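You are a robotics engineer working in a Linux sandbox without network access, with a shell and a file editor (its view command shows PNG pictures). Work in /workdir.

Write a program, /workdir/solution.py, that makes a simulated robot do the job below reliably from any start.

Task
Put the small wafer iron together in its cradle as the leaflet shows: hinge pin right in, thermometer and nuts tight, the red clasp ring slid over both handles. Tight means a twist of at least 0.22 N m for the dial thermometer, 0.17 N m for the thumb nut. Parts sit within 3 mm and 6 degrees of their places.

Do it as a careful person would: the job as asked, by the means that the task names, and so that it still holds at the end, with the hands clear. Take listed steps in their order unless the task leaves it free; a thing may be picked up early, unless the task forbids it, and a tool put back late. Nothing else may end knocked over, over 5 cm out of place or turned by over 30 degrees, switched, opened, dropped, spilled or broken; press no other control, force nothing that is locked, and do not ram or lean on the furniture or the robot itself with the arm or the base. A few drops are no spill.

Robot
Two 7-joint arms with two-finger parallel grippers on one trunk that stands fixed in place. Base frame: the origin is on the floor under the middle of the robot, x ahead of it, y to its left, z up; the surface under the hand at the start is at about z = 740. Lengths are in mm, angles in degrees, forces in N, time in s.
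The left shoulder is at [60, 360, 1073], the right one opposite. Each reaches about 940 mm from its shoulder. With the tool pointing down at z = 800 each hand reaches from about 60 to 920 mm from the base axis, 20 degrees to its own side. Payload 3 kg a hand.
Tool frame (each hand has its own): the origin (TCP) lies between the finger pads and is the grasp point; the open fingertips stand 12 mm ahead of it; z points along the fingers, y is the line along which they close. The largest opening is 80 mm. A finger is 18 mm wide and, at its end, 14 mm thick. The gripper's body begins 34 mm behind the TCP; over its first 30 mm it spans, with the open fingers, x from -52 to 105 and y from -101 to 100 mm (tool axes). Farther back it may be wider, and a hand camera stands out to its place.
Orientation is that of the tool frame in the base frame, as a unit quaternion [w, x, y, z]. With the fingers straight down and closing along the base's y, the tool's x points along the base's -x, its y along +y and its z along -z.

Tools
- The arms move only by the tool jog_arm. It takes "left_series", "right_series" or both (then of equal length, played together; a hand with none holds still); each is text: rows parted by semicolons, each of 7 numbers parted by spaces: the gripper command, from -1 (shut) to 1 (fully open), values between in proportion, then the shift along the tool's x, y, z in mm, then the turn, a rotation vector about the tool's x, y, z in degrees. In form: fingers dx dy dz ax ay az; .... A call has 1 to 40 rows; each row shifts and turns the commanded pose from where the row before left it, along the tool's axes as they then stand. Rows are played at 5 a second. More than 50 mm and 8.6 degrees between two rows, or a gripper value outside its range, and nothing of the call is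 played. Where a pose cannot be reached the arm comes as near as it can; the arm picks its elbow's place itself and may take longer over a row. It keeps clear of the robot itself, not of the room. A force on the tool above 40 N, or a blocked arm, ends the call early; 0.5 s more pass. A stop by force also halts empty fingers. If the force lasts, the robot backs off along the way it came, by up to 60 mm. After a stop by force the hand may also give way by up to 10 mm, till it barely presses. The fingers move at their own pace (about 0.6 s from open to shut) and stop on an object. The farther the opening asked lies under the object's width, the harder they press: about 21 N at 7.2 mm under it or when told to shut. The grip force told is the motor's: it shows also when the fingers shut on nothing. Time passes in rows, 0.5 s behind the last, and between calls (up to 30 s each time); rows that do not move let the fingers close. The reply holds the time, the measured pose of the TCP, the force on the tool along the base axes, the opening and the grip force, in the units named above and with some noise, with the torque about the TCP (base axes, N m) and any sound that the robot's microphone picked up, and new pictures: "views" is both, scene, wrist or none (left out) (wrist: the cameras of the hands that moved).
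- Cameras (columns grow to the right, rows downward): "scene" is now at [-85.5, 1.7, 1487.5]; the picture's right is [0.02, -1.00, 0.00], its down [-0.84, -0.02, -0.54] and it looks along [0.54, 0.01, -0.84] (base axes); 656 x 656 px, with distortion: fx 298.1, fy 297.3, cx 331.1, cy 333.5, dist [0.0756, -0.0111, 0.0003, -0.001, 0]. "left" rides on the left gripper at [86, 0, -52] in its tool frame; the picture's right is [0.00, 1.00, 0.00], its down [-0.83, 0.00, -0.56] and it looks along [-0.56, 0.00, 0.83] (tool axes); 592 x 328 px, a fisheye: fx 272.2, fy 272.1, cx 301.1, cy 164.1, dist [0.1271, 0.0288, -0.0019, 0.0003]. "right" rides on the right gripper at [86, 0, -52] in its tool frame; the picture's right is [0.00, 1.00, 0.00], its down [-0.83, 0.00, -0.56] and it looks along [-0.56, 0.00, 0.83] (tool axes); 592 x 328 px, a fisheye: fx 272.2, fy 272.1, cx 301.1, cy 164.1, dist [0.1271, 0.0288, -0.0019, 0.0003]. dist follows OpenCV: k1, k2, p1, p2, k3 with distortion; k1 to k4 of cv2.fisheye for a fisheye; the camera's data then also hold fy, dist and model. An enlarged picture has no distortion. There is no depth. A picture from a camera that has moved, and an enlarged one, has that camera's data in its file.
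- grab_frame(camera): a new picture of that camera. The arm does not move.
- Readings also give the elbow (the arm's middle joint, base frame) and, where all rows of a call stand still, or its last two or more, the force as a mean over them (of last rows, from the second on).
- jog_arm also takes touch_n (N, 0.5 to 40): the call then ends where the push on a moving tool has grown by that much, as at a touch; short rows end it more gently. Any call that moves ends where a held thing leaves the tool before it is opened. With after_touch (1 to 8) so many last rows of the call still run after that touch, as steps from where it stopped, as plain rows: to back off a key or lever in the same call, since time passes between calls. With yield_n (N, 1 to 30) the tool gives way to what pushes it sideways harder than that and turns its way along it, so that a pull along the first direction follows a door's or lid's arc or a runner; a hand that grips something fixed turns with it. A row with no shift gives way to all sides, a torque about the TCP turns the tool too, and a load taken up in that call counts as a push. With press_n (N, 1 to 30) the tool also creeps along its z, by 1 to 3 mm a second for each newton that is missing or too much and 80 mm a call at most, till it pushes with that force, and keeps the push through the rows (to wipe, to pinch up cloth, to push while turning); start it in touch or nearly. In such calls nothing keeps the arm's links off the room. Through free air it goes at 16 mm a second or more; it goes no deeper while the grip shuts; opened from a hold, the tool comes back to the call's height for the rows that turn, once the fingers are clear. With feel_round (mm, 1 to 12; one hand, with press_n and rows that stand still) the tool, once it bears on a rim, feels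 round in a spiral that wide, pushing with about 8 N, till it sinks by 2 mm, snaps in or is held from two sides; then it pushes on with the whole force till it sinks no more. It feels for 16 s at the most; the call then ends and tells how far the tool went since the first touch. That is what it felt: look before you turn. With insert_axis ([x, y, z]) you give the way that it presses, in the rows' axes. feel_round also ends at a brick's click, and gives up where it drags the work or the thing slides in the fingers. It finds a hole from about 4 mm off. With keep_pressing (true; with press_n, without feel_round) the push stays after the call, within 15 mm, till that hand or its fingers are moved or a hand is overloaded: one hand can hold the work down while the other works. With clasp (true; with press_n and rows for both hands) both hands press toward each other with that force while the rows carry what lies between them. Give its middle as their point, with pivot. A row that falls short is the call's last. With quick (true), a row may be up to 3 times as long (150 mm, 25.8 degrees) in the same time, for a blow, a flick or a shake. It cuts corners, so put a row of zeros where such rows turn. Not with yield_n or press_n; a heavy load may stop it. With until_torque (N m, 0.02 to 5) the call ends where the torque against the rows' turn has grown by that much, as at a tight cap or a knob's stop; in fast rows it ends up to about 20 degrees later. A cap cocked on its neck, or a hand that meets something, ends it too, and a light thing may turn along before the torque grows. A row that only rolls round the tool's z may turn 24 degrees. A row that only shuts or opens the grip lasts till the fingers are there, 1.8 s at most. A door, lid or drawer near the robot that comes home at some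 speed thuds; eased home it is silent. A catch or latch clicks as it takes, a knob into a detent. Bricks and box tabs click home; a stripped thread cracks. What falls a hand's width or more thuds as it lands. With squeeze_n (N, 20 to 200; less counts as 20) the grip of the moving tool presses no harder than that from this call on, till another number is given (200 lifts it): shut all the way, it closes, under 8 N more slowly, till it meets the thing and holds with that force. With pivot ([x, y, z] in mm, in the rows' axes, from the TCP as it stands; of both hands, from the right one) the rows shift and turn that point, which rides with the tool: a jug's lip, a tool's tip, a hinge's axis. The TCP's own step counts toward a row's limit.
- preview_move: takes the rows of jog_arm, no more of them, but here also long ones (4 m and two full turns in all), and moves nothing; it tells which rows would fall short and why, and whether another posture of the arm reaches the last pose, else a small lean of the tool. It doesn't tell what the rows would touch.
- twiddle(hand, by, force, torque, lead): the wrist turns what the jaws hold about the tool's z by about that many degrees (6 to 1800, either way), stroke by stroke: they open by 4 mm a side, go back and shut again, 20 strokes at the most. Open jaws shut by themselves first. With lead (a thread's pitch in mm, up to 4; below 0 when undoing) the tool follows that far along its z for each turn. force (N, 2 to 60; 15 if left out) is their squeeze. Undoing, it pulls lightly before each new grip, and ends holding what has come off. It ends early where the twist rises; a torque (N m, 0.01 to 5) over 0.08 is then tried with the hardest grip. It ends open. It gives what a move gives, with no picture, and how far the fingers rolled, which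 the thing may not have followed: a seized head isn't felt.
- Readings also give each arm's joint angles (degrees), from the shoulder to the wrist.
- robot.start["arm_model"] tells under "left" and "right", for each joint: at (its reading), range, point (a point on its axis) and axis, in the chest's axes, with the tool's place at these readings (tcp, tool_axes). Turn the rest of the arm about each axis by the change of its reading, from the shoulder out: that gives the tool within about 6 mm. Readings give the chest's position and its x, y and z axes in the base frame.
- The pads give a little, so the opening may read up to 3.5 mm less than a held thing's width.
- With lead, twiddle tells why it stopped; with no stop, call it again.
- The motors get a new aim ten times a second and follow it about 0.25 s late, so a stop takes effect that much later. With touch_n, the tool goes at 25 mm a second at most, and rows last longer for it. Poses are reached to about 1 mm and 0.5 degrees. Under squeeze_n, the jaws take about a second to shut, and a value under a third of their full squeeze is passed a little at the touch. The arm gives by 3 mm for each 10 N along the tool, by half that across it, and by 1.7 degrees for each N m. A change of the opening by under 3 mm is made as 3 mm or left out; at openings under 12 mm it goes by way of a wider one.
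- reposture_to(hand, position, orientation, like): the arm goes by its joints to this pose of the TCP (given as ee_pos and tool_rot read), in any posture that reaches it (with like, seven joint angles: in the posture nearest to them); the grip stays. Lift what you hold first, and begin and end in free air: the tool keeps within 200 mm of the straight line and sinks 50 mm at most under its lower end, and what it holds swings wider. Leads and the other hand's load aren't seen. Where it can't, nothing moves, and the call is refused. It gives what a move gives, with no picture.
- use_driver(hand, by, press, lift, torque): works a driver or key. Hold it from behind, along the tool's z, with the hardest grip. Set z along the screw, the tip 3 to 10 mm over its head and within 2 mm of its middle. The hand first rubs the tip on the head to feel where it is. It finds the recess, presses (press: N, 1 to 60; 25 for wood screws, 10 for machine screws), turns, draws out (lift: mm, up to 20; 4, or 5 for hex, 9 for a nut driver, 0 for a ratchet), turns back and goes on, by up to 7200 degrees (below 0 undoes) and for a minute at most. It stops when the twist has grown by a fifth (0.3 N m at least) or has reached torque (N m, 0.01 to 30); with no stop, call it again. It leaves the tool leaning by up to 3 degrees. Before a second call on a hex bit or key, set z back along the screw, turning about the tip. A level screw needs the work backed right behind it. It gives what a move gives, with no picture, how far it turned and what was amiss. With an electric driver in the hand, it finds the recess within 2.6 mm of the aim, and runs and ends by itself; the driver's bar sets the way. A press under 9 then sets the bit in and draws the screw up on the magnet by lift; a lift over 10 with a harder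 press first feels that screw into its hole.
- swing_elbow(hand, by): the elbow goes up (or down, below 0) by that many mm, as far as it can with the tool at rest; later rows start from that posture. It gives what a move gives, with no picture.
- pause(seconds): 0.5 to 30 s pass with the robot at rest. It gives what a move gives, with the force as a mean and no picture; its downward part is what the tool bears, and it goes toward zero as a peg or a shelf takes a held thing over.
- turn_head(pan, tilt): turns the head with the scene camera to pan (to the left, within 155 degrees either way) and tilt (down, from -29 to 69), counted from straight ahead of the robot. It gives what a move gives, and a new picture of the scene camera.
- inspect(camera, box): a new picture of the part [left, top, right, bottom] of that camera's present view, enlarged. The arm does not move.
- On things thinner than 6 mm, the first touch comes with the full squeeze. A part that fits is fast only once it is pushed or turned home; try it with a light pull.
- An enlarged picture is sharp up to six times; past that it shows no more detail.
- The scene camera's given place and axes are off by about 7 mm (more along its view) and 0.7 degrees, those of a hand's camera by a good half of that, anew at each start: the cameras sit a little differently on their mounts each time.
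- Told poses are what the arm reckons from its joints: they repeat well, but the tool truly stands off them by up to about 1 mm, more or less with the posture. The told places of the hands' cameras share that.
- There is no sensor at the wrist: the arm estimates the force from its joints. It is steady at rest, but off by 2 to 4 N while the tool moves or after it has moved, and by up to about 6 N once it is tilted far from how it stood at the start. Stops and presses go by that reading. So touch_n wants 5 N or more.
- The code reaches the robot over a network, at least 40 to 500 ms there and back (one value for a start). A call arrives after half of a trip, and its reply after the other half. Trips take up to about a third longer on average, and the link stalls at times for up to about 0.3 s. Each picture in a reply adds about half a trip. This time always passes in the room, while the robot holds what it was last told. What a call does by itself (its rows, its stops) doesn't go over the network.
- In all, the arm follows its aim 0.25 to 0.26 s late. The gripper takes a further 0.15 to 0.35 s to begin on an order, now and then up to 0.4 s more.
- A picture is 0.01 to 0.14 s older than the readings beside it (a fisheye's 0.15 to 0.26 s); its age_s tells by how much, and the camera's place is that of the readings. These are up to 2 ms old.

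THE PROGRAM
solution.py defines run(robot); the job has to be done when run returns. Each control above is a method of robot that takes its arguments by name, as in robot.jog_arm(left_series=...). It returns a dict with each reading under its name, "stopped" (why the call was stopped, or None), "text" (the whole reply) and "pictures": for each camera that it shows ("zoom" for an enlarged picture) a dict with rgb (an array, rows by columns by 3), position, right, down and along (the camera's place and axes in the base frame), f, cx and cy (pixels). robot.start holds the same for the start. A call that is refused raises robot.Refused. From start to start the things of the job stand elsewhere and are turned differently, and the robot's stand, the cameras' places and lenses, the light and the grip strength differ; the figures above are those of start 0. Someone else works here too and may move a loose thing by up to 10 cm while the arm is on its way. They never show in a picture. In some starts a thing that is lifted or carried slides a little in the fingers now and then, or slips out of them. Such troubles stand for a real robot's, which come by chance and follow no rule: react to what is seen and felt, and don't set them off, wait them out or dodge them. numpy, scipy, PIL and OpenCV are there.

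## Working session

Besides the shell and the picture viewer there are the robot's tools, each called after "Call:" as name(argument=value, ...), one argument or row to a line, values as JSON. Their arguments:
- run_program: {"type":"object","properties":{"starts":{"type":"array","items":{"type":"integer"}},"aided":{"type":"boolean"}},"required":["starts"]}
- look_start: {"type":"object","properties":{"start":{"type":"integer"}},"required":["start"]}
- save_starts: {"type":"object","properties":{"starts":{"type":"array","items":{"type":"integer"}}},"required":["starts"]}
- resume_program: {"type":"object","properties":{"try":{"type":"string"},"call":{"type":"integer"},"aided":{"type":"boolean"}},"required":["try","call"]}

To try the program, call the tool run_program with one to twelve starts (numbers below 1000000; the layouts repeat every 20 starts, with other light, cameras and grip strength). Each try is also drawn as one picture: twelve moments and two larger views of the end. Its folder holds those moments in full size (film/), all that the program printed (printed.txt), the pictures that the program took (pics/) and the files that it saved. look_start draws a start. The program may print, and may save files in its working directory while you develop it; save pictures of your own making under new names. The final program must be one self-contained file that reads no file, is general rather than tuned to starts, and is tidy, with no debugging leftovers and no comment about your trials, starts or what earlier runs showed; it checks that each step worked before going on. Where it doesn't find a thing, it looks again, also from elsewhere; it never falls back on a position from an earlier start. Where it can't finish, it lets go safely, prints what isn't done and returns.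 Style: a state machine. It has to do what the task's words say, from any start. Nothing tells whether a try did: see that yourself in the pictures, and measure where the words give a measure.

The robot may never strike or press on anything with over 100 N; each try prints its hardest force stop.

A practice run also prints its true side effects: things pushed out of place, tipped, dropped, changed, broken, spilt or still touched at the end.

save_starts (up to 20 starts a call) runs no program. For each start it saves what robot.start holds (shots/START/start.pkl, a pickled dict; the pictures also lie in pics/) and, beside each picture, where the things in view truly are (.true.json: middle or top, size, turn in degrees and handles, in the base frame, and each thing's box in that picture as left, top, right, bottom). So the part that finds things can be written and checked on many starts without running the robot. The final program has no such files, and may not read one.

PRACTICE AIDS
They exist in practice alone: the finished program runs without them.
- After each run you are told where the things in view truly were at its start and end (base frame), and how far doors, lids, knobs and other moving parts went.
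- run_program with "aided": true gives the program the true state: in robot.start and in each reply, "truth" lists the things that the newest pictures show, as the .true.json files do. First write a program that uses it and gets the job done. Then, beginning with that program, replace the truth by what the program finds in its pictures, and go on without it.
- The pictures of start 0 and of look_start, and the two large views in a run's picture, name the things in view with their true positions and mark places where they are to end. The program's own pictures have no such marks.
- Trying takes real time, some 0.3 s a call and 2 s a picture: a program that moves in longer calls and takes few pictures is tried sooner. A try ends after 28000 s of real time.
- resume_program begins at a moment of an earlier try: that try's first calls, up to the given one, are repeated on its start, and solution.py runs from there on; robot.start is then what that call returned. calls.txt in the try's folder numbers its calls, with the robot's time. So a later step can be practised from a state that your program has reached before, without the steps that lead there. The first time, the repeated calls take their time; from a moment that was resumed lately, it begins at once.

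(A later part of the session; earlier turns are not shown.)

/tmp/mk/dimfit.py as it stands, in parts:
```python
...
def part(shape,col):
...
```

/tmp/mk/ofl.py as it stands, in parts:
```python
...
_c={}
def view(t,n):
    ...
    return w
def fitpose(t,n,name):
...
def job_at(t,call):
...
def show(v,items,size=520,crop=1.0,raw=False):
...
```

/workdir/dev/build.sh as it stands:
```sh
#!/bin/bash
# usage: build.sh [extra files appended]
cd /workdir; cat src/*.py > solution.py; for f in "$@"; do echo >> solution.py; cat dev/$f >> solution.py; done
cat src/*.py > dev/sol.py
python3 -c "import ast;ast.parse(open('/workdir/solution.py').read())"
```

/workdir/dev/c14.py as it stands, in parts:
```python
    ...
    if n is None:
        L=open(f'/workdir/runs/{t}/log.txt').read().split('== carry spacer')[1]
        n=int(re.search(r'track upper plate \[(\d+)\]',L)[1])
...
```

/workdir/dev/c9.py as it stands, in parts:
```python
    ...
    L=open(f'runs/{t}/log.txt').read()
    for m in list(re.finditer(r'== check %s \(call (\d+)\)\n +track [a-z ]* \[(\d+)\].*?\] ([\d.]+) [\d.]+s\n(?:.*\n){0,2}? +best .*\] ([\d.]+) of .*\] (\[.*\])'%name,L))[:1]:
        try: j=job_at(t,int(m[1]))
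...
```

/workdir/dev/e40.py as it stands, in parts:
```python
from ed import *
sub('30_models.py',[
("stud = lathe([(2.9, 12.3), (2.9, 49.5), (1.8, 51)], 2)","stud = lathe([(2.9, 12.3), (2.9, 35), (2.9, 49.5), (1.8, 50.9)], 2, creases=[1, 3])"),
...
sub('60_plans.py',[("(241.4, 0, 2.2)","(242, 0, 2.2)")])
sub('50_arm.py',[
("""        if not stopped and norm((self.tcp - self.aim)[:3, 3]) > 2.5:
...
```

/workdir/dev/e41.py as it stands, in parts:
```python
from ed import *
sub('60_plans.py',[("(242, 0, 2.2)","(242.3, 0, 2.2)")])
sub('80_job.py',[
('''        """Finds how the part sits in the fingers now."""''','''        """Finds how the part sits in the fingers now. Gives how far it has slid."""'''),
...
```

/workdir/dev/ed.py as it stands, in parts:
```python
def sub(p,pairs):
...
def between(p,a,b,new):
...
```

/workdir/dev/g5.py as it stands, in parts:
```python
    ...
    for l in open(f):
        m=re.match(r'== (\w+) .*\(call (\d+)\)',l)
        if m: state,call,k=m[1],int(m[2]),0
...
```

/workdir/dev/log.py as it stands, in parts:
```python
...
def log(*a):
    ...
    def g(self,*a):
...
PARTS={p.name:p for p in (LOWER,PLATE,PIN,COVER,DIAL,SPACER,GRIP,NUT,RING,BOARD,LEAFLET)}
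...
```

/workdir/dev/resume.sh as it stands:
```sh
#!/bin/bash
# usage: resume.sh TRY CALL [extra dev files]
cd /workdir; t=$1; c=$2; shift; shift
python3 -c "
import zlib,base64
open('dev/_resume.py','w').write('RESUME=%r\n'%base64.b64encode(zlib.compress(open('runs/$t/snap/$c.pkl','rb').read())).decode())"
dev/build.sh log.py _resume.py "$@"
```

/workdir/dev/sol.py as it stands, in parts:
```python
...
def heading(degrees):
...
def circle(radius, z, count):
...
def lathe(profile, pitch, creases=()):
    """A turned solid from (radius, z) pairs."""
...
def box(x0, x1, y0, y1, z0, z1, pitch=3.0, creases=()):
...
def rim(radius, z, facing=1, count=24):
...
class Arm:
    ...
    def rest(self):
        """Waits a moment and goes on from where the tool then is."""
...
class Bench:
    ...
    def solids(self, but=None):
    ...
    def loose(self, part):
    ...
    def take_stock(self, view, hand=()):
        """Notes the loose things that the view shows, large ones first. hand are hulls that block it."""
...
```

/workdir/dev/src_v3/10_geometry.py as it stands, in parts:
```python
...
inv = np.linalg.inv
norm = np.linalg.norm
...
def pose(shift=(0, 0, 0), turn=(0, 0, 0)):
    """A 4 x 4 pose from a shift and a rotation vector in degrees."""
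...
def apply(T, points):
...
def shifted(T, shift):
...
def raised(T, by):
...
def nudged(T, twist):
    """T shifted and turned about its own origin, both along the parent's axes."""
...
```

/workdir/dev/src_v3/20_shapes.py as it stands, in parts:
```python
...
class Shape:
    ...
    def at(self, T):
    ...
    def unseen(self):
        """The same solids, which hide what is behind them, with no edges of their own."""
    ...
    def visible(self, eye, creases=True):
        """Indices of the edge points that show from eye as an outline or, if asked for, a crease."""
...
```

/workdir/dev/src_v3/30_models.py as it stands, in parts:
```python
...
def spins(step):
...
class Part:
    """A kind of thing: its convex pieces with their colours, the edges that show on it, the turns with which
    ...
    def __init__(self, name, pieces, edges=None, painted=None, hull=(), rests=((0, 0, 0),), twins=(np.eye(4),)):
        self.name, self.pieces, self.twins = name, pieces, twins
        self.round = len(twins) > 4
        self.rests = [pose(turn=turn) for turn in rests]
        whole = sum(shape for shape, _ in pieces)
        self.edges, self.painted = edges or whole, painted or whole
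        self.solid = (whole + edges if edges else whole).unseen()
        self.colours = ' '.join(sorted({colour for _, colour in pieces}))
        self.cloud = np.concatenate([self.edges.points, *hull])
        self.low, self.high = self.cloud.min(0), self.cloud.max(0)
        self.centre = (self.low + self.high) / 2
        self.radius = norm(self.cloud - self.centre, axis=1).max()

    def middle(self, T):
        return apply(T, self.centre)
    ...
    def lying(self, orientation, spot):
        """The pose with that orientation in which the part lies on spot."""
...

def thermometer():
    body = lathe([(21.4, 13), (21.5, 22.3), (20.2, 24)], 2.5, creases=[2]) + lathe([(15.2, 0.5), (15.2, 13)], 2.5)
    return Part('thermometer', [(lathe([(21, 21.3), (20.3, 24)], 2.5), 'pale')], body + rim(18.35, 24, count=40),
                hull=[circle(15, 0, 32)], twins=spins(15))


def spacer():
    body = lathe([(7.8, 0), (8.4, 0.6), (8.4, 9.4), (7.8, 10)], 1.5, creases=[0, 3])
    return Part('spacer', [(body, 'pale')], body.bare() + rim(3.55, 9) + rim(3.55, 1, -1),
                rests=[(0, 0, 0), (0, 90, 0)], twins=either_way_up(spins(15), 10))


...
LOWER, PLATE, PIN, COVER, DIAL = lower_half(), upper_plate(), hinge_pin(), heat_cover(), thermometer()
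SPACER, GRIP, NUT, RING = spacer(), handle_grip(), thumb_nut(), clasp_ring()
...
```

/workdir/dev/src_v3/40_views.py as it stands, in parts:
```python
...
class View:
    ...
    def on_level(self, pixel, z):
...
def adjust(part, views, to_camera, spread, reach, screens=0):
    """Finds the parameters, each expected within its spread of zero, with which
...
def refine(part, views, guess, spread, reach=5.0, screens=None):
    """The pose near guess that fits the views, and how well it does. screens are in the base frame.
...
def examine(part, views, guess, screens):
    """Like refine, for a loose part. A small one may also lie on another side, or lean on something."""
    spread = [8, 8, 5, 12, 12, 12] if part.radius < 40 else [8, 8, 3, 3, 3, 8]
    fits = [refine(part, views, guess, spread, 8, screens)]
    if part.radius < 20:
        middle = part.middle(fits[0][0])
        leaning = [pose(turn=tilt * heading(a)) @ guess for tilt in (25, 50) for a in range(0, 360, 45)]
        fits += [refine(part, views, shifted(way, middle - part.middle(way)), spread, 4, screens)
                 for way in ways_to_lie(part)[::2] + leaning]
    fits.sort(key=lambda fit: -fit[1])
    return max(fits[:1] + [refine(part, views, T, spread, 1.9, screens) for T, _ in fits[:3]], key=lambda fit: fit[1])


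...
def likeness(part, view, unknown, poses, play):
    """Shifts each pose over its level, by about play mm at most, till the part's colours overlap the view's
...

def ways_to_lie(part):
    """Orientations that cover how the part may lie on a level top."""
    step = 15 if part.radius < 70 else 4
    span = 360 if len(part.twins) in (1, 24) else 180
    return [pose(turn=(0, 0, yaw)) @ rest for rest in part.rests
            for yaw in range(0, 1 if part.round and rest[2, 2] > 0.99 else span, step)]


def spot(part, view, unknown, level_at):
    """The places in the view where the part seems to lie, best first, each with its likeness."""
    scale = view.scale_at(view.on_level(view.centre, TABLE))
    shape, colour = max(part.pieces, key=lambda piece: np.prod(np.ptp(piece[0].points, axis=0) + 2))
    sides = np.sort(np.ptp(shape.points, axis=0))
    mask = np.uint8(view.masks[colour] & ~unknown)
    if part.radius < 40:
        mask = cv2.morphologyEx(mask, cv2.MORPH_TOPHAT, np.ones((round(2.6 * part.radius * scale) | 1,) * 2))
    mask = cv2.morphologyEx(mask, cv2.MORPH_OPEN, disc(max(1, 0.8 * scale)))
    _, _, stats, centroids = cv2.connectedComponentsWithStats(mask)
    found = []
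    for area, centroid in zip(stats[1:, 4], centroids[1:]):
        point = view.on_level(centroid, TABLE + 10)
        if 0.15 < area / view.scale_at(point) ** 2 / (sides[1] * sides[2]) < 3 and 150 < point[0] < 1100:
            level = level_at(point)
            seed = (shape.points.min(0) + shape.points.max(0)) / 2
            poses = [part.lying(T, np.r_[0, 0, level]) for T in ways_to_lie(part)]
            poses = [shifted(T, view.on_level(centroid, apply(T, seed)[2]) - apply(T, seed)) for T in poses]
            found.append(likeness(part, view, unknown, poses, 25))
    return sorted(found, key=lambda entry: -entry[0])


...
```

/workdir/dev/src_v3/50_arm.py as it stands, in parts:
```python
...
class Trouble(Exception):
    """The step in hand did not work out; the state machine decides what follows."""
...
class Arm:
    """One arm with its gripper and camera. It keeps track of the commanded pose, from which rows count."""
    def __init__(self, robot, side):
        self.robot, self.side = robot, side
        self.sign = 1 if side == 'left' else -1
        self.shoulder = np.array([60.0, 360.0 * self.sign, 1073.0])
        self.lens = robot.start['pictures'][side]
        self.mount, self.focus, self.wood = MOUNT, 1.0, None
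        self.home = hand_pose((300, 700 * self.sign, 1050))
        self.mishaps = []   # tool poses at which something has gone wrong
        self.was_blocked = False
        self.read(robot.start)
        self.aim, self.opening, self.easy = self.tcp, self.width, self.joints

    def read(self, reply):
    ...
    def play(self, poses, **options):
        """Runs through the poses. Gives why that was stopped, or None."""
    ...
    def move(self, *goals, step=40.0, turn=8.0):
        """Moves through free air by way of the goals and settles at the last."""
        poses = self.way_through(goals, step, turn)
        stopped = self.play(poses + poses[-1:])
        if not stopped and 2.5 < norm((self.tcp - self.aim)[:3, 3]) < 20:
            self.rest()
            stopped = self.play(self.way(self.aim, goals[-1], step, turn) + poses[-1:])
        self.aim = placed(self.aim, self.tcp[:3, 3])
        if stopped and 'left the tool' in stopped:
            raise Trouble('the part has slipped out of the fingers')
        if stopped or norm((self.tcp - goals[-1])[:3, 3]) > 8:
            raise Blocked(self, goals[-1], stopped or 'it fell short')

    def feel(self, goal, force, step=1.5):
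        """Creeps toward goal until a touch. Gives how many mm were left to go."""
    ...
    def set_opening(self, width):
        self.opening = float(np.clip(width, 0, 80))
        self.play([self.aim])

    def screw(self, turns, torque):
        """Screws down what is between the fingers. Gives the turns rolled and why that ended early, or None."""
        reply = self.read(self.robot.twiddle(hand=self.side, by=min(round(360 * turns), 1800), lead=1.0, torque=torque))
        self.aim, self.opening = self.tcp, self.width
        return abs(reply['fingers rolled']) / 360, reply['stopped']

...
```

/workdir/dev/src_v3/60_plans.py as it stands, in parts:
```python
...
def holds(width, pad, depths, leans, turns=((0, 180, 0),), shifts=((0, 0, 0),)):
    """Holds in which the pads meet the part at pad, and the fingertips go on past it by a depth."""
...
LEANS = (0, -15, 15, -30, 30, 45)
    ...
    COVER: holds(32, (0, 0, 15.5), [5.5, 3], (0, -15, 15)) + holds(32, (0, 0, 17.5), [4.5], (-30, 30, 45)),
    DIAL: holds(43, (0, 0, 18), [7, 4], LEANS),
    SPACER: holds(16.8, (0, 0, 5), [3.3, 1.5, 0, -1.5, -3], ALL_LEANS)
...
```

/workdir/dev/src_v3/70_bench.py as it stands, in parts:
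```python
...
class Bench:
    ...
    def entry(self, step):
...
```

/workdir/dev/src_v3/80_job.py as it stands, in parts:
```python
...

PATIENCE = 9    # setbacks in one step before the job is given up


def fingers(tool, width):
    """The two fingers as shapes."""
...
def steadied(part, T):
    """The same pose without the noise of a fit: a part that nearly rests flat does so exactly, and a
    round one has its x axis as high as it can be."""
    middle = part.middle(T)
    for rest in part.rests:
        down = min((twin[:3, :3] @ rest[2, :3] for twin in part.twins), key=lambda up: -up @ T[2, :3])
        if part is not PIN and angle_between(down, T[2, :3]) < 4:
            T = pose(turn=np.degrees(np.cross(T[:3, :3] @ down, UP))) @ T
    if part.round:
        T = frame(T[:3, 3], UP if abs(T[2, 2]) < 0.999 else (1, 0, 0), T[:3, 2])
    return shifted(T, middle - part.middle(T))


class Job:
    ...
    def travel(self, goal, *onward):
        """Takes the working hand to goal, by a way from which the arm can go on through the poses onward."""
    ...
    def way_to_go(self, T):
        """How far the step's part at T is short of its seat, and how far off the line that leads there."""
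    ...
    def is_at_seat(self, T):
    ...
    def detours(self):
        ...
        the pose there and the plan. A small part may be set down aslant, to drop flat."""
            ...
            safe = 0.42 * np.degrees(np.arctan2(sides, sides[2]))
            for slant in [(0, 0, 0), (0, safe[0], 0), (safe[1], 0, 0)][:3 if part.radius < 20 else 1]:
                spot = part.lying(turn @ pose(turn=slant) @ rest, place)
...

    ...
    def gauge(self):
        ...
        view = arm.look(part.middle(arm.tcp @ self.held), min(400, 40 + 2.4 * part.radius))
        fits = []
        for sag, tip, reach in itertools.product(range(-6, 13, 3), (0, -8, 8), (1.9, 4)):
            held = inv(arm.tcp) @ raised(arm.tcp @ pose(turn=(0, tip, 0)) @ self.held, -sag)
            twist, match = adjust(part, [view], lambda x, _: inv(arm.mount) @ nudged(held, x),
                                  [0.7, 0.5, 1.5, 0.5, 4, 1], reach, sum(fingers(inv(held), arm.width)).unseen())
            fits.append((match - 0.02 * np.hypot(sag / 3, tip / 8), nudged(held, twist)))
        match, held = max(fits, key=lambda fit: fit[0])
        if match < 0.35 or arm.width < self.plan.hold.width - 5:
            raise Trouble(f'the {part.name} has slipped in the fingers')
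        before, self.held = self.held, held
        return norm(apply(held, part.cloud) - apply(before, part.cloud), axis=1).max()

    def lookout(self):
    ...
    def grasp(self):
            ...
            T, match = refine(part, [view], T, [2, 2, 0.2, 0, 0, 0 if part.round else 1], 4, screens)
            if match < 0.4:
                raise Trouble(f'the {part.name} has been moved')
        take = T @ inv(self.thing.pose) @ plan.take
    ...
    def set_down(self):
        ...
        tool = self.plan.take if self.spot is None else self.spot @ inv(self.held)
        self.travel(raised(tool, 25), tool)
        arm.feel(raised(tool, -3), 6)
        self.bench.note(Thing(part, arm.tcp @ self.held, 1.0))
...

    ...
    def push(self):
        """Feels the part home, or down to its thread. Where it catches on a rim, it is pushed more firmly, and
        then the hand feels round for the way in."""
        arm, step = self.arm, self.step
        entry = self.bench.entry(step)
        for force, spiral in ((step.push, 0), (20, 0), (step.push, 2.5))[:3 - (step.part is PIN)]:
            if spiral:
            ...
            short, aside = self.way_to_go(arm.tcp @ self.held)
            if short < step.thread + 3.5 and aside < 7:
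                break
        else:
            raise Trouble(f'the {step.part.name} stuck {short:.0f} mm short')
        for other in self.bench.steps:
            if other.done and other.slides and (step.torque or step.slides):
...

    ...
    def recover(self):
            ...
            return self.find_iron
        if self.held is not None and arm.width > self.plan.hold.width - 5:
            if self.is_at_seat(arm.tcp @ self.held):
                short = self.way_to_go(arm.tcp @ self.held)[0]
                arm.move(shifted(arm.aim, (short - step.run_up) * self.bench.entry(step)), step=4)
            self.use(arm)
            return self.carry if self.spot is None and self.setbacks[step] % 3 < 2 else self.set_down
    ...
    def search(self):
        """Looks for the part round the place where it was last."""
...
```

```bash
cd /workdir/dev; cat ed.py; python3 - <<'EOF'
from ed import *
sub('80_job.py',[
('''        fits = []
        for sag, tip, reach in itertools.product(range(-6, 13, 3), (0, -8, 8), (1.9, 4)):
            held = inv(arm.tcp) @ raised(arm.tcp @ pose(turn=(0, tip, 0)) @ self.held, -sag)
            twist, match = adjust(part, [view], lambda x, _: inv(arm.mount) @ nudged(held, x),
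                                  [0.7, 0.5, 1.5, 0.5, 4, 1], reach, sum(fingers(inv(held), arm.width)).unseen())
            fits.append((match - 0.02 * np.hypot(sag / 3, tip / 8), nudged(held, twist)))
        match, held = max(fits, key=lambda fit: fit[0])
        if match < 0.35 or arm.width < self.plan.hold.width - 5:
            raise Trouble(f'the {part.name} has slipped in the fingers')
        before, self.held = self.held, held
        return norm(apply(held, part.cloud) - apply(before, part.cloud), axis=1).max()
''','''        fits, shown = [], len(part.edges.at(self.held).visible(arm.mount[:3, 3]))
        for sag, tip, reach in itertools.product(range(-6, 13, 3), (0, -4, 4, -8, 8), (1.9, 4)):
            guess = inv(arm.tcp) @ raised(arm.tcp @ pose(turn=(0, tip, 0)) @ self.held, -sag)
            twist, match = adjust(part, [view], lambda x, _: inv(arm.mount) @ nudged(guess, x),
                                  [0.7, 0.5, 1.5, 0.5, 4, 1], reach, sum(fingers(inv(guess), arm.width)).unseen())
            held = nudged(guess, twist)
            slid = norm(apply(held, part.cloud) - apply(self.held, part.cloud), axis=1).max()
            evidence = (match - 0.35) * min(1, len(part.edges.at(held).visible(arm.mount[:3, 3])) / (0.9 * shown))
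            fits.append((evidence - 0.02 * np.hypot(sag / 3, tip / 8) - slid / 300, match, held, slid))
        _, match, held, slid = max(fits, key=lambda fit: fit[0])
        if match < 0.35:
            raise Trouble(f'the {part.name} has slipped in the fingers')
        self.held = held
        return slid
'''),
('''        """Feels the part home, or down to its thread. Where it catches on a rim, it is pushed more firmly, and
        then the hand feels round for the way in."""
''','''        """Feels the part home, or down to its thread. Where it catches on a rim, it is pushed more firmly, and
        then the hand feels round for the way in. Not so the pin, which that would lever out of the fingers."""
'''),
('''((step.push, 0), (20, 0), (step.push, 2.5))[:3 - (step.part is PIN)]:''','''(step.push, 0), (20, 0), (step.push, 2.5):'''),
('''            if short < step.thread + 3.5 and aside < 7:
                break
        else:
            raise Trouble(f'the {step.part.name} stuck {short:.0f} mm short')
''','''            arrived = short < step.thread + 3.5 and aside < 7
            if arrived or step.part is PIN and (short > PIN_IN_LUG or force > step.push):
                break
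        if not arrived:
            raise Trouble(f'the {step.part.name} stuck {short:.0f} mm short')
'''),
('''PATIENCE = 9    # setbacks in one step before the job is given up
''','''PATIENCE = 9    # setbacks in one step before the job is given up
PIN_IN_LUG = 44     # so far short of its seat, the first lug guides the pin
'''),
('''            if match < 0.4:
                raise Trouble(f'the {part.name} has been moved')''','''            if match < 0.22:
                raise Trouble(f'the {part.name} has been moved')'''),
('''        self.travel(raised(tool, 25), tool)
        arm.feel(raised(tool, -3), 6)''','''        self.travel(raised(tool, 45), tool)
        arm.feel(raised(tool, -3), 6, 2.5)'''),
('''        if self.held is not None and arm.width > self.plan.hold.width - 5:
            if self.is_at_seat(arm.tcp @ self.held):
                short = self.way_to_go(arm.tcp @ self.held)[0]
                arm.move(shifted(arm.aim, (short - step.run_up) * self.bench.entry(step)), step=4)
''','''        if self.held is not None and arm.width > 2.5:
            if self.is_at_seat(arm.tcp @ self.held):
                short = self.way_to_go(arm.tcp @ self.held)[0]
                arm.move(shifted(arm.aim, (short - step.run_up) * self.bench.entry(step)), step=4)
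            if arm.width < 0.75 * self.plan.hold.width:     # it hangs lower now, by a thinner place
                self.held, self.spot = inv(arm.tcp) @ raised(arm.tcp @ self.held, -25), None
                return self.set_down
'''),
])
sub('50_arm.py',[
('''        self.was_blocked = False
        self.read(robot.start)''','''        self.was_blocked = False
        self.gripped = 0.0  # the width of what the fingers have shut on
        self.read(robot.start)'''),
('''        if stopped and 'left the tool' in stopped:
            raise Trouble('the part has slipped out of the fingers')
''','''        if self.width < 0.75 * self.gripped - 1 or stopped and 'left the tool' in stopped:
            self.gripped = 0.0
            raise Trouble('the part has slipped out of its hold')
'''),
('''        self.play([self.aim])

''','''        self.play([self.aim])
        self.gripped = 0.0 if width else self.width

'''),
('''        self.aim, self.opening = self.tcp, self.width
''','''        self.aim, self.opening, self.gripped = self.tcp, self.width, 0.0
'''),
])
EOF
grep -n "slipped" /workdir/dev/*.py | grep -v "^/workdir/dev/sol" | cut -c1-200
```

```text
def sub(p,pairs):
    p='/workdir/src/'+p; s=open(p).read()
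    for a,b in pairs:
        assert s.count(a)==1,(p,a,s.count(a))
        s=s.replace(a,b)
    open(p,'w').write(s)
def between(p,a,b,new):
    p='/workdir/src/'+p; s=open(p).read(); i=s.index(a); j=s.index(b,i)
    open(p,'w').write(s[:i]+new+s[j:])
/workdir/dev/drops.py:13:        if 'slipped in the fingers' in l: print(f.split('/')[3],state,'IN FINGERS')
/workdir/dev/e41.py:5:("""            raise Trouble(f'the {part.name} has slipped in the fingers')
/workdir/dev/e41.py:7:""","""            raise Trouble(f'the {part.name} has slipped in the fingers')
/workdir/dev/mock.py:101:            if 'has been moved' not in str(e) and 'slipped out' not in str(e): say('!!',state.__name__,e)
```

```bash
cd /workdir/dev; python3 - <<'EOF'
from ed import *
sub('80_job.py',[("arm.feel(raised(tool, -3), 6, 2.5)","arm.feel(raised(tool, -3), 6)")])
EOF
cd /workdir; dev/build.sh log.py; dev/around.sh 034_start101 160 200 200 | head -70; python3 dev/vw.py 034_start101 45-50 -c 3 -s 500
```

```text
== carry thermometer @160
 #162 t=296 r n17 [730.5 -250. 862.] err [136.27 -220.81 -4.03] [0.1 0. -25.7] F [1.1 0.2 0.9] J [-8 35 18 107 1 28 -44] w 0.0 20.1 the held thing left the tool
!! trouble the part has slipped out of the fingers
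== recover thermometer @162
== search thermometer @166
== choose thermometer @169
 plan thermometer 0.0s right 0.1 open 57 take [694. -249. 764.] yaw 45 sw [0. -0.] put [595. -27. 834.] yaw 75 sw [0. -0.]
== measure thermometer @169
 best thermometer [48, 49] [703.1 -248.2 741.5] z [-0.3 -0.03 0.95] 0.29 of [0.29] 
!! trouble the thermometer is not where it was
== recover thermometer @178
== search thermometer @180
== choose thermometer @183
 plan thermometer 0.0s right 0.1 open 57 take [693. -250. 764.] yaw 46 sw [0. -0.] put [595. -27. 834.] yaw 75 sw [0. -0.]
== measure thermometer @183
 best thermometer [52, 53] [703.1 -248.2 741.1] z [-0.31 -0.02 0.95] 0.31 of [0.31] 
!! trouble the thermometer is not where it was
== recover thermometer @192
== search thermometer @194
== choose thermometer @197
 plan thermometer 0.0s right 0.1 open 57 take [692. -249. 764.] yaw 45 sw [0. -0.] put [595. -27. 834.] yaw 75 sw [0. -0.]
== measure thermometer @197
 best thermometer [56, 57] [703. -248. 741.3] z [-0.31 -0.03 0.95] 0.3 of [0.29] 
!! trouble the thermometer is not where it was
```

View /tmp/m.png

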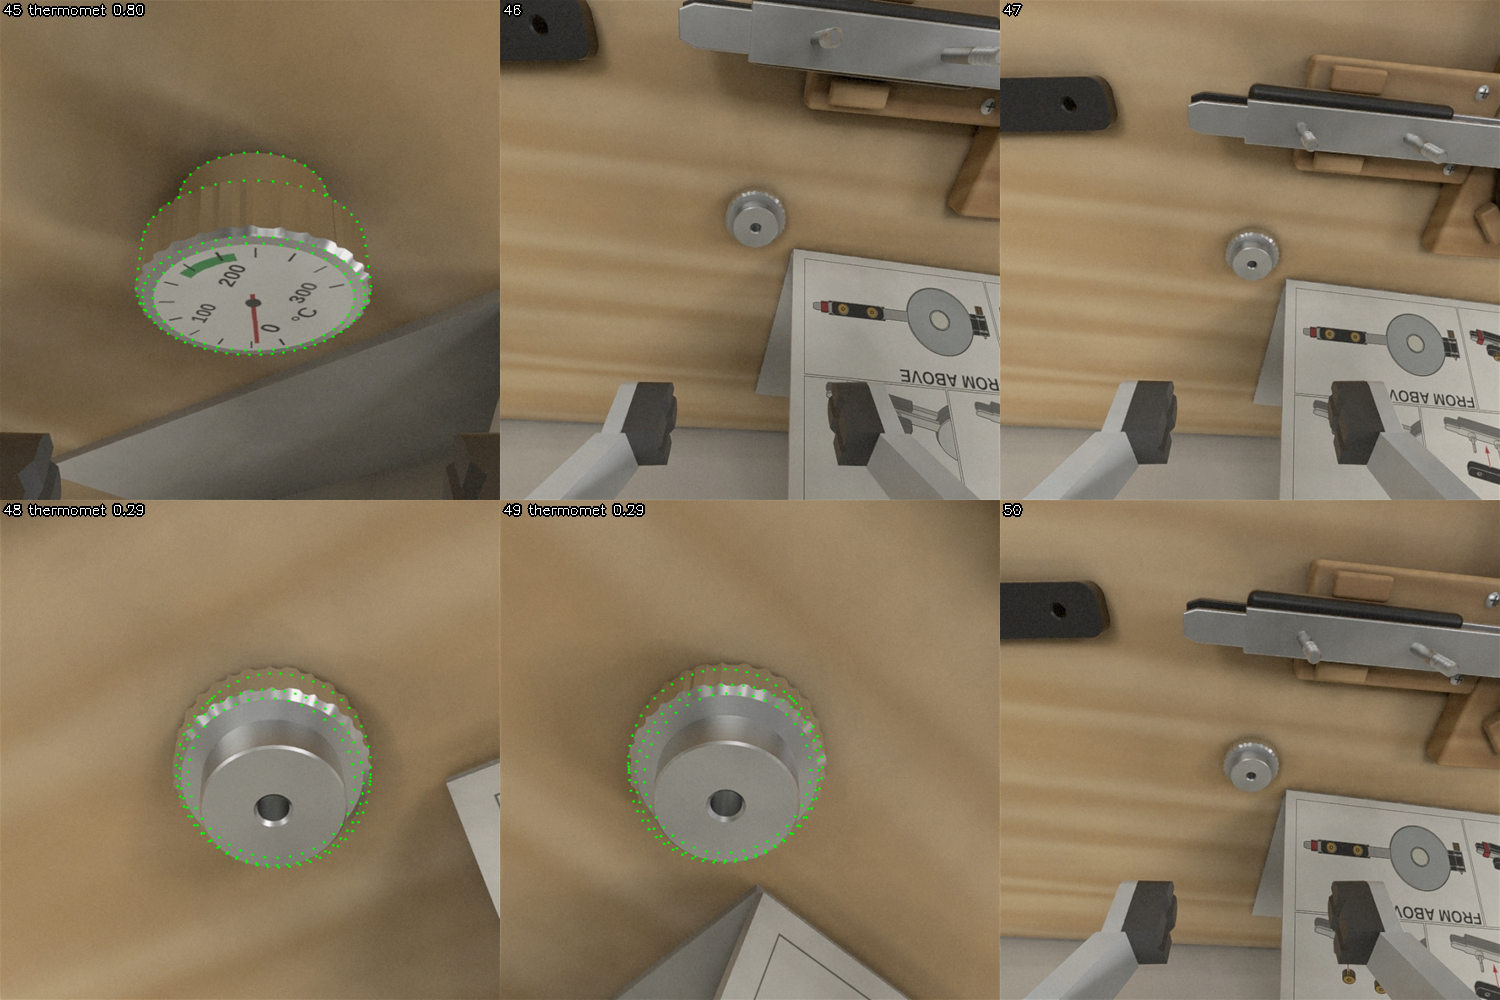

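```bash
cd /workdir/dev; cp sol.py sol_old.py; python3 - <<'EOF'
from ed import *
between('30_models.py','def thermometer():','def spacer():','''def thermometer():
    """Of its bright body only the end that is turned to the camera shows as pale."""
    head = lathe([(19.5, 11), (21.4, 13), (21.5, 22.3), (20.2, 24)], 2.5, creases=[0, 3])
    edges = head + lathe([(15.2, 0.5), (15.2, 11)], 2.5, creases=[0]) + rim(18.35, 24, count=40) + rim(3.2, 0, -1)
    face, underside = lathe([(21, 21.3), (20.3, 24)], 2.5), lathe([(15.2, 0), (20.5, 12)], 2.5)
    return Part('thermometer', [(face, 'pale')], edges, face + underside + box(-90, 90, -90, 90, 13, 14, 90).unseen(),
                hull=[circle(15, 0, 32)], rests=[(0, a, 0) for a in (0, 64, 90, 180)], twins=spins(15))


''')
between('40_views.py','def ways_to_lie(part):','def spot(','''def ways_to_lie(part, rest):
    """Orientations that cover how the part may lie on a level top with one of its rests."""
    span = 1 if part.round and abs(rest[2, 2]) > 0.99 else 360 if len(part.twins) in (1, 24) else 180
    return [pose(turn=(0, 0, yaw)) @ rest for yaw in range(0, span, 15 if part.radius < 70 else 4)]


''')
sub('40_views.py',[
('''            poses = [part.lying(T, np.r_[0, 0, level]) for T in ways_to_lie(part)]
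            poses = [shifted(T, view.on_level(centroid, apply(T, seed)[2]) - apply(T, seed)) for T in poses]
            found.append(likeness(part, view, unknown, poses, 25))
''','''            for rest in part.rests:
                poses = [part.lying(T, np.r_[0, 0, level]) for T in ways_to_lie(part, rest)]
                poses = [shifted(T, view.on_level(centroid, apply(T, seed)[2]) - apply(T, seed)) for T in poses]
                found.append(likeness(part, view, unknown, poses, 25))
'''),
('''    if part.radius < 20:
        middle = part.middle(fits[0][0])
        leaning = [pose(turn=tilt * heading(a)) @ guess for tilt in (25, 50) for a in range(0, 360, 45)]
        fits += [refine(part, views, shifted(way, middle - part.middle(way)), spread, 4, screens)
                 for way in ways_to_lie(part)[::2] + leaning]
''','''    if part.small:
        middle, reach = part.middle(fits[0][0]), 8 if part is DIAL else 4
        ways = [way for rest in part.rests for way in ways_to_lie(part, rest)[::2]]
        ways += [pose(turn=tilt * heading(a)) @ guess for tilt in (25, 50) for a in range(0, 360, 45)]
        fits += [refine(part, views, shifted(way, middle - part.middle(way)), spread, reach, screens) for way in ways]
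'''),
])
sub('30_models.py',[('''        self.radius = norm(self.cloud - self.centre, axis=1).max()
''','''        self.radius = norm(self.cloud - self.centre, axis=1).max()
        self.small = self.radius < 30
''')])
sub('60_plans.py',[("    DIAL: holds(43, (0, 0, 18), [7, 4], LEANS),","    DIAL: holds(43, (0, 0, 18), [7, 4], LEANS) + holds(30.4, (0, 0, 4), [1.5], (0, -30, 30), [(0, 0, 0)]),")])
sub('80_job.py',[("[:3 if part.radius < 20 else 1]","[:3 if part.small else 1]")])
EOF
cd /workdir; dev/build.sh log.py; cd dev; python3 - <<'EOF'
from ofl import *
for p in PARTS.values(): print(p.name,round(p.radius,1),p.small)
t='034_start101'; job=job_at(t,169); print(job.thing.pose[:3,3])
V=[view(t,n) for n in (48,49)]
t0=time.time(); T,m=examine(DIAL,V,job.thing.pose,job.bench.solids()); print(DIAL.middle(T),T[:3,2],m,time.time()-t0)
for n in (46,47,50):
    b=job_at(t,169).bench; b.things=[x for x in b.things if x.part is not DIAL]; v=view(t,n)
    b.take_stock(v,[f.points for f in fingers(v.tool,80)])
    print([(DIAL.middle(x.pose),x.pose[:3,2],round(x.trust,2)) for x in b.loose(DIAL)])
cv2.imwrite('/tmp/m.png',np.hstack([show(v,[(DIAL,T,m,None)],600,0.6) for v in V]))
EOF
```

```text
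lower half 186.3 False
upper plate 185.0 False
hinge pin 35.6 False
heat cover 68.8 False
thermometer 23.8 True
spacer 9.5 True
handle grip 54.1 False
thumb nut 12.2 True
clasp ring 18.7 True
parts board 129.1 False
leaflet 266.0 False
[ 731.94 -248.51  838.12]
[ 731.94 -248.53  850.12] [ 0. -0.  1.] 0.0 0.17940354347229004
[(array([ 699.29, -248.38,  752.  ]), array([ 0.,  0., -1.]), 0.6)]
[(array([ 699.19, -248.35,  752.  ]), array([ 0.,  0., -1.]), 0.53)]
[(array([ 699.47, -248.41,  752.  ]), array([ 0.,  0., -1.]), 0.54)]
```

View /tmp/m.png

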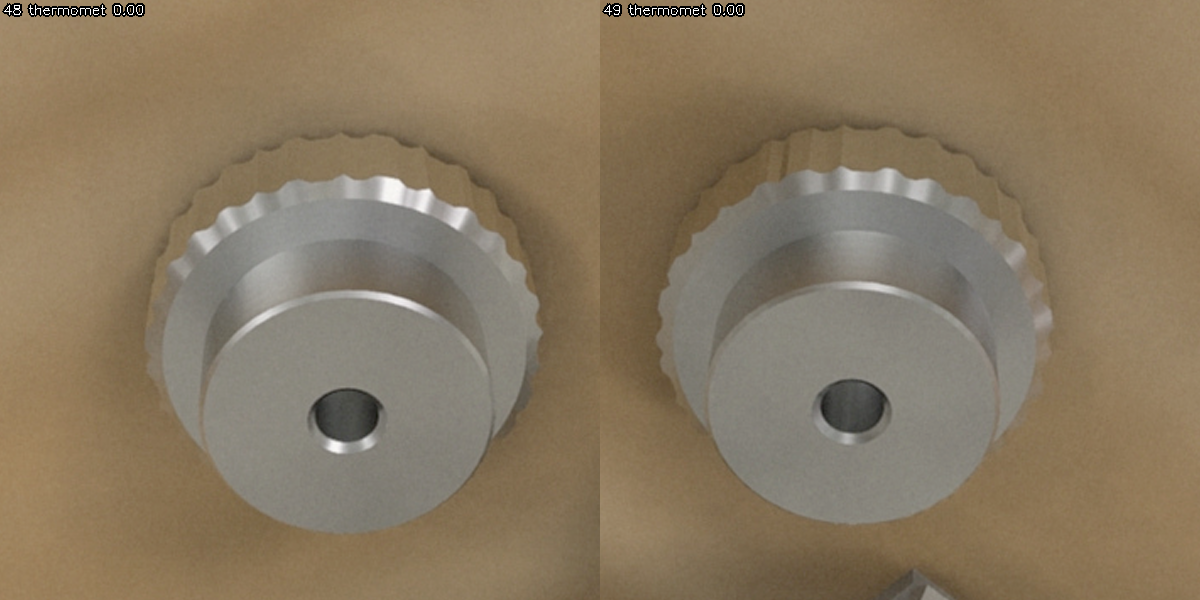

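```bash
cd /workdir/dev; cat > r1.py <<'EOF'
# regression: DIAL examine + head stock, old vs new
from ofl import *
import glob,re,sol_old,sol,ofl
part=int(sys.argv[1])
tries=sorted(x.split('/')[-2] for x in glob.glob('/workdir/runs/03[124]_*/views.pkl'))[part::2]
for t in tries:
    L=open(f'/workdir/runs/{t}/log.txt').read().split('\n'); out=[]
    try:
        # survey
        i=next(k for k,l in enumerate(L) if l.startswith('== survey')); call=int(re.search(r'call (\d+)',L[i])[1])
        ns=[int(l.split()[1]) for l in L[i:i+14] if l.startswith('    stock')][:3]
        old=[l for l in L[i:i+14] if l.startswith('    stock')][2]
        b=job_at(t,call).bench; b.things=[]; t0=time.process_time()
        for n in ns: b.take_stock(view(t,n))
        O=[(a.strip(),int(x),int(y),float(s)) for a,x,y,s in re.findall(r'([a-z][a-z ]+)\((-?\d+),(-?\d+) ([\d.]+)\)',old.split('s ',1)[1] if False else re.sub(r'^.*?\ds ','',old))]
        N=[(x.part.name,*x.part.middle(x.pose)[:2],x.trust,x.pose[2,2]) for x in b.things]
        for a,x,y,s in O:
            if not any(a==n[0] and np.hypot(x-n[1],y-n[2])<5 for n in N): out.append(f'lost {a} {x},{y} {s}')
        for n in N:
            if not any(a==n[0] and np.hypot(x-n[1],y-n[2])<5 for a,x,y,s in O): out.append(f'new {n[0]} {n[1]:.0f},{n[2]:.0f} {n[3]:.2f}')
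            if n[0] in('thermometer','spacer','thumb nut') and n[4]<0.9: out.append(f'side {n[0]} {n[4]:.2f} {n[3]:.2f}')
        out.append(f'{time.process_time()-t0:.1f}s')
        for k,l in enumerate(L):
            if l.startswith('== measure thermometer'):
                call=int(re.search(r'call (\d+)',l)[1]); job=job_at(t,call)
                bl=next(x for x in L[k:] if x.startswith('    best thermometer')); ns=eval(re.search(r'\[[\d, ]+\]',bl)[0])
                sn=next(int(x.split()[1]) for x in L[k:] if x.startswith('    stock')); v=view(t,sn)
                job.bench.take_stock(v,[f.points for f in fingers(v.tool,80)]); g=job.bench.loose(DIAL)[0]
                t0=time.process_time(); T,m=examine(DIAL,[view(t,n) for n in ns],g.pose,job.bench.solids())
                o=fitpose(t,ns[0],'thermometer'); om=float(re.search(r'\] ([\d.]+) of',bl)[1])
                out.append(f'dial guess z{g.pose[2,2]:.1f} {g.trust:.2f} d{norm(DIAL.middle(T)-DIAL.middle(o)):.1f} z{T[2,2]:.2f} m{m:.2f}/{om} {time.process_time()-t0:.1f}s'); break
    except Exception as e: out.append(repr(e))
    print(t,'; '.join(out),flush=True); ofl._c.clear()
EOF
(python3 r1.py 0 > /tmp/r0.txt 2>&1 &) ; python3 r1.py 1 > /tmp/r1.txt 2>&1; sleep 20; cat /tmp/r0.txt /tmp/r1.txt
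```

```text
031_start57 side thumb nut 0.00 0.73; 5.1s; dial guess z1.0 0.68 d0.1 z1.00 m0.75/0.75 4.0s
031_start70 side thumb nut -0.00 0.74; 5.2s; dial guess z1.0 0.60 d0.0 z1.00 m0.80/0.8 3.7s
031_start80 lost clasp ring 452,-463 0.53; new clasp ring 446,-458 0.58; side thumb nut 0.00 0.78; 5.0s; dial guess z1.0 0.69 d0.0 z1.00 m0.80/0.79 3.6s
031_start82 side spacer 0.00 0.47; 4.9s; dial guess z1.0 0.64 d0.0 z1.00 m0.80/0.79 3.9s
031_start84 side thumb nut 0.00 0.74; 4.5s; dial guess z1.0 0.66 d0.1 z1.00 m0.77/0.77 4.0s
031_start88 side thumb nut -0.00 0.75; 5.2s; dial guess z1.0 0.59 d0.0 z1.00 m0.76/0.76 3.4s
032_start86 side thumb nut -0.00 0.46; 4.3s; dial guess z1.0 0.70 d0.1 z1.00 m0.77/0.76 3.3s
032_start90 side thumb nut -0.00 0.73; side thumb nut -0.00 0.72; 4.1s; dial guess z1.0 0.58 d0.1 z1.00 m0.79/0.78 3.5s
032_start92 lost thumb nut 374,-551 0.71; new thumb nut 377,-555 0.79; side thumb nut 0.00 0.74; 4.4s; dial guess z1.0 0.66 d0.1 z1.00 m0.80/0.79 3.4s
032_start94 lost hinge pin 458,-318 0.6; lost thumb nut 488,-365 0.71; new hinge pin 448,-314 0.77; new thumb nut 498,-372 0.82; 4.3s; dial guess z1.0 0.67 d0.1 z1.00 m0.78/0.79 3.4s
032_start96 5.0s; dial guess z1.0 0.70 d0.2 z1.00 m0.78/0.78 3.5s
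032_start98 side thumb nut 0.00 0.73; 4.7s; dial guess z1.0 0.68 d0.1 z1.00 m0.82/0.81 3.4s
034_start100 lost clasp ring 452,-461 0.51; new clasp ring 447,-457 0.54; side thumb nut 0.00 0.76; side thumb nut -0.00 0.68; 4.4s; dial guess z1.0 0.69 d0.1 z1.00 m0.79/0.78 3.8s
034_start102 side thumb nut 0.00 0.74; side spacer 0.00 0.37; 5.2s; dial guess z1.0 0.65 d0.0 z1.00 m0.81/0.8 3.7s
034_start104 4.7s; dial guess z1.0 0.67 d0.1 z1.00 m0.81/0.8 3.7s
034_start106 lost hinge pin 554,-90 0.56; new hinge pin 549,-90 0.71; side thumb nut -0.00 0.75; side thumb nut 0.00 0.47; 5.0s; dial guess z1.0 0.71 d0.0 z1.00 m0.79/0.78 3.5s
034_start108 4.5s; dial guess z1.0 0.64 d0.1 z1.00 m0.80/0.79 3.7s
034_start91 lost thumb nut 554,-491 0.35; new thumb nut 559,-494 0.43; 5.1s
031_start66 side thumb nut -0.00 0.74; 4.7s; dial guess z1.0 0.69 d0.0 z1.00 m0.78/0.77 4.0s
031_start71 side thumb nut 0.00 0.36; 5.4s; dial guess z1.0 0.67 d0.1 z1.00 m0.79/0.77 3.7s
031_start81 lost clasp ring 455,-506 0.46; new clasp ring 449,-501 0.59; 5.1s; dial guess z1.0 0.69 d1.6 z1.00 m0.81/0.76 3.5s
031_start83 side thumb nut -0.00 0.55; 5.4s; dial guess z1.0 0.74 d0.0 z1.00 m0.79/0.79 3.9s
031_start85 lost thumb nut 532,-309 0.73; side thumb nut -0.00 0.78; new thumb nut 537,-311 0.74; 5.4s; dial guess z1.0 0.66 d0.1 z1.00 m0.79/0.79 3.7s
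031_start89 lost clasp ring 551,-370 0.63; new clasp ring 545,-366 0.66; side thumb nut 0.00 0.76; 4.9s; dial guess z1.0 0.63 d2.6 z1.00 m0.76/0.7 3.4s
032_start87 lost thumb nut 562,-271 0.72; new thumb nut 567,-273 0.77; 4.5s; dial guess z1.0 0.65 d0.0 z1.00 m0.76/0.75 3.3s
032_start91 lost thumb nut 555,-491 0.34; new thumb nut 559,-494 0.39; 4.8s; dial guess z1.0 0.67 d0.2 z1.00 m0.79/0.76 3.4s
032_start93 lost hinge pin 531,-121 0.57; new hinge pin 526,-121 0.76; side thumb nut -0.00 0.78; side thumb nut -0.00 0.75; 4.7s; dial guess z1.0 0.65 d0.0 z1.00 m0.76/0.76 3.3s
032_start95 side thumb nut -0.00 0.72; side thumb nut -0.00 0.49; 4.0s; dial guess z1.0 0.68 d0.0 z1.00 m0.77/0.77 3.4s
032_start97 side thumb nut 0.00 0.70; 5.1s; dial guess z1.0 0.69 d0.0 z1.00 m0.76/0.76 3.5s
032_start99 4.8s; dial guess z1.0 0.67 d0.2 z1.00 m0.80/0.79 3.4s
034_start101 lost clasp ring 455,-508 0.39; lost thumb nut 482,-406 0.7; new clasp ring 449,-503 0.53; new thumb nut 486,-409 0.71; 4.6s; dial guess z1.0 0.65 d1.7 z1.00 m0.81/0.72 3.5s
034_start103 side thumb nut 0.00 0.76; side thumb nut -0.00 0.56; 5.8s; dial guess z1.0 0.71 d0.0 z1.00 m0.83/0.82 3.6s
034_start105 side thumb nut -0.00 0.78; 5.3s; dial guess z1.0 0.64 d0.1 z1.00 m0.75/0.75 3.7s
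034_start107 4.8s; dial guess z1.0 0.62 d0.0 z1.00 m0.69/0.68 3.7s
034_start111 side thumb nut -0.00 0.39; 5.0s
034_start93 lost thumb nut 573,-246 0.76; new thumb nut 578,-247 0.77; side thumb nut -0.00 0.75; 5.2s; dial guess z1.0 0.65 d0.0 z1.00 m0.76/0.75 3.6s
```

```bash
cd /workdir/dev; cat > r2.py <<'EOF'
from ofl import *
import glob,re,ofl,collections
tries=sorted(x.split('/')[-2] for x in glob.glob('/workdir/runs/03[124]_*/views.pkl'))
c=collections.Counter()
for t in tries:
    L=open(f'/workdir/runs/{t}/log.txt').read().split('\n')
    i=next(k for k,l in enumerate(L) if l.startswith('== choose')); call=int(re.search(r'call (\d+)',L[i])[1])
    import os
    calls=sorted(int(x[:-4]) for x in os.listdir(f'/workdir/runs/{t}/snap'))
    b=job_at(t,min(x for x in calls if x>=call)).bench
    for x in b.things:
        if x.part in (NUT,SPACER) and abs(x.pose[2,2])<0.9: c[x.part.name]+=1
print(c,len(tries))
t='034_start101'; b=job_at(t,169).bench; b.things=[x for x in b.things if x.part is not DIAL]; v=view(t,47)
b.take_stock(v,[f.points for f in fingers(v.tool,80)])
V=[view(t,n) for n in (48,49)]
for g in (b.loose(DIAL)[0].pose,DIAL.lying(np.eye(4),np.array([693,-250,740.]))):
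    T,m=examine(DIAL,V,g,b.solids()); print(DIAL.middle(T),T[:3,2],m)
t2='031_start89'; L=open(f'/workdir/runs/{t2}/log.txt').read().split('\n')
k=next(k for k,l in enumerate(L) if l.startswith('== measure thermometer')); print('\n'.join(x[:200] for x in L[k:k+45] if not x.startswith('  #')))
cv2.imwrite('/tmp/m.png',np.hstack([show(v,[(DIAL,T,m,None)],600,0.6) for v in V]))
EOF
python3 r2.py; grep -o "side [a-z]*" /tmp/r0.txt /tmp/r1.txt | cut -d: -f2 | sort | uniq -c
```

```text
Counter({'thumb nut': 48, 'spacer': 22}) 36
[ 699.88 -248.45  751.96] [ 0.02 -0.   -1.  ] 0.6375177174201372
[ 699.91 -248.47  751.95] [ 0.03 -0.   -1.  ] 0.6269720149736967
== measure thermometer (call 116)
    stock 42 0.2s parts board(452,-140 0.46) clasp ring(546,-365 0.39) thumb nut(515,-201 0.70) thumb nut(471,-160 0.68) spacer(519,35 0.39) spacer(419,60 0.34) handle grip(763,-283 0.40) thermometer(
    plan thermometer 0.0s left 4.9 open 57 take [ 733. -157.  763.] yaw 150 sw [ 0. 30.] put [647. 174. 833.] yaw -60 sw [ 0. 30.]
    best thermometer [43, 44] [ 735.3 -158.4  752.1] z [-0.  0.  1.] 0.7 of [0.69] 
== grasp thermometer (call 122)
    fit thermometer [45] [ 0.44 -0.28  0.08  0.    0.   -0.  ] 0.8
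== carry thermometer (call 128)
    gauge thermometer [46] [ 1.1 -0.  -0.2] [-0.1  1.  -0.1] 0.87
    track upper plate [47] [3.53 0.79 0.7 ] [ 0.01  0.03 -0.44] 0.69 0.4s
    fit upper plate [47] [ 0.08 -0.08 -0.    0.    0.   -0.  ] 0.75
== push thermometer (call 132)
== tighten thermometer (call 134)
== check thermometer (call 140)
    track upper plate [48] [-0.68  1.83  0.1 ] [-0.   -0.01  1.23] 0.64 0.4s
    fit upper plate [48] [-0.03 -0.1   0.    0.    0.    0.  ] 0.49
    best thermometer [48] [640.9 177.  822.9] z [0. 0. 1.] 0.82 of [0.81 0.59 0.36] [0.4 0.5]
== choose thermometer (call 141)
== review hinge pin (call 141)
== check hinge pin (call 141)
    track lower half [49] [-0.48 -0.12 -0.14] [-0.01  0.    1.05] 0.61 0.2s
    fit lower half [49] [-0.02 -0.01 -0.01 -0.    0.    0.  ] 0.63
    best hinge pin [49] [633.4 269.4 784.6] z [1.   0.02 0.  ] 0.88 of [0.85 0.84 0.47] [0.3 0.8]
== choose hinge pin (call 143)
    plan spacer 0.2s left 12.8 open 30.8 take [516.  24. 759.] yaw -106 sw [-0. 45.] put [633.  31. 804.] yaw 1 sw [  0. -45.]
== measure spacer (call 143)
      2 side spacer
     30 side thumb
```

View /tmp/m.png

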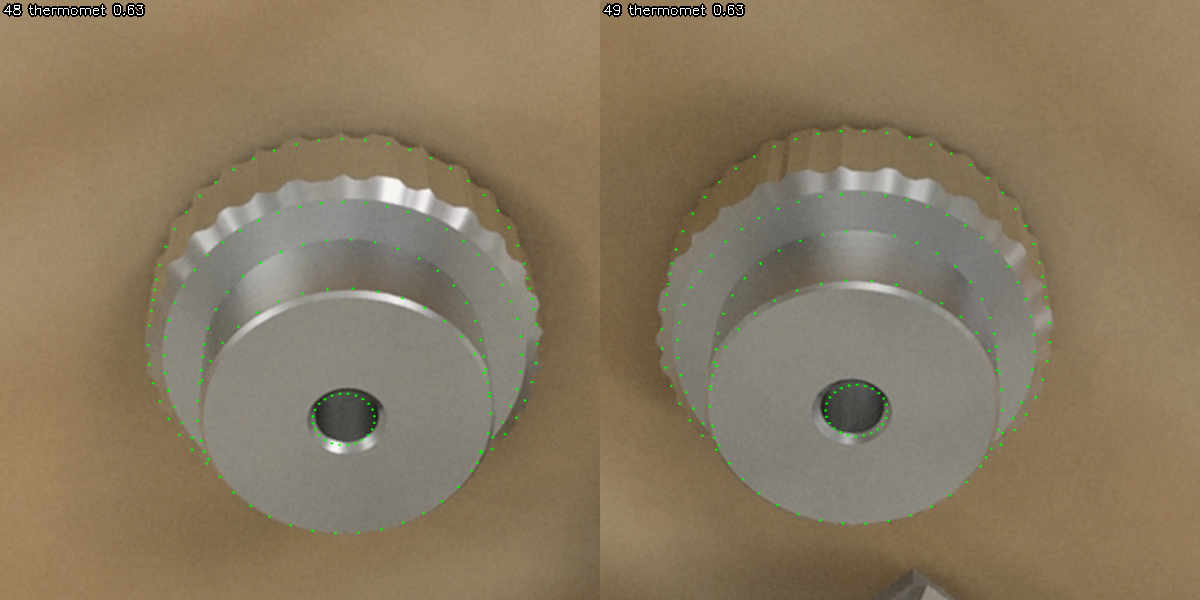

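```bash
cd /workdir; cat > dev/h3.py <<'EOF'
Arm.gripped=0.0
_drive=drive
def drive(job,state,until=None):
    return _drive(job,state,lambda job,state: job.bench.steps[3].done)
EOF
dev/resume.sh 034_start101 169 h3.py
```

```text
(no output)
```

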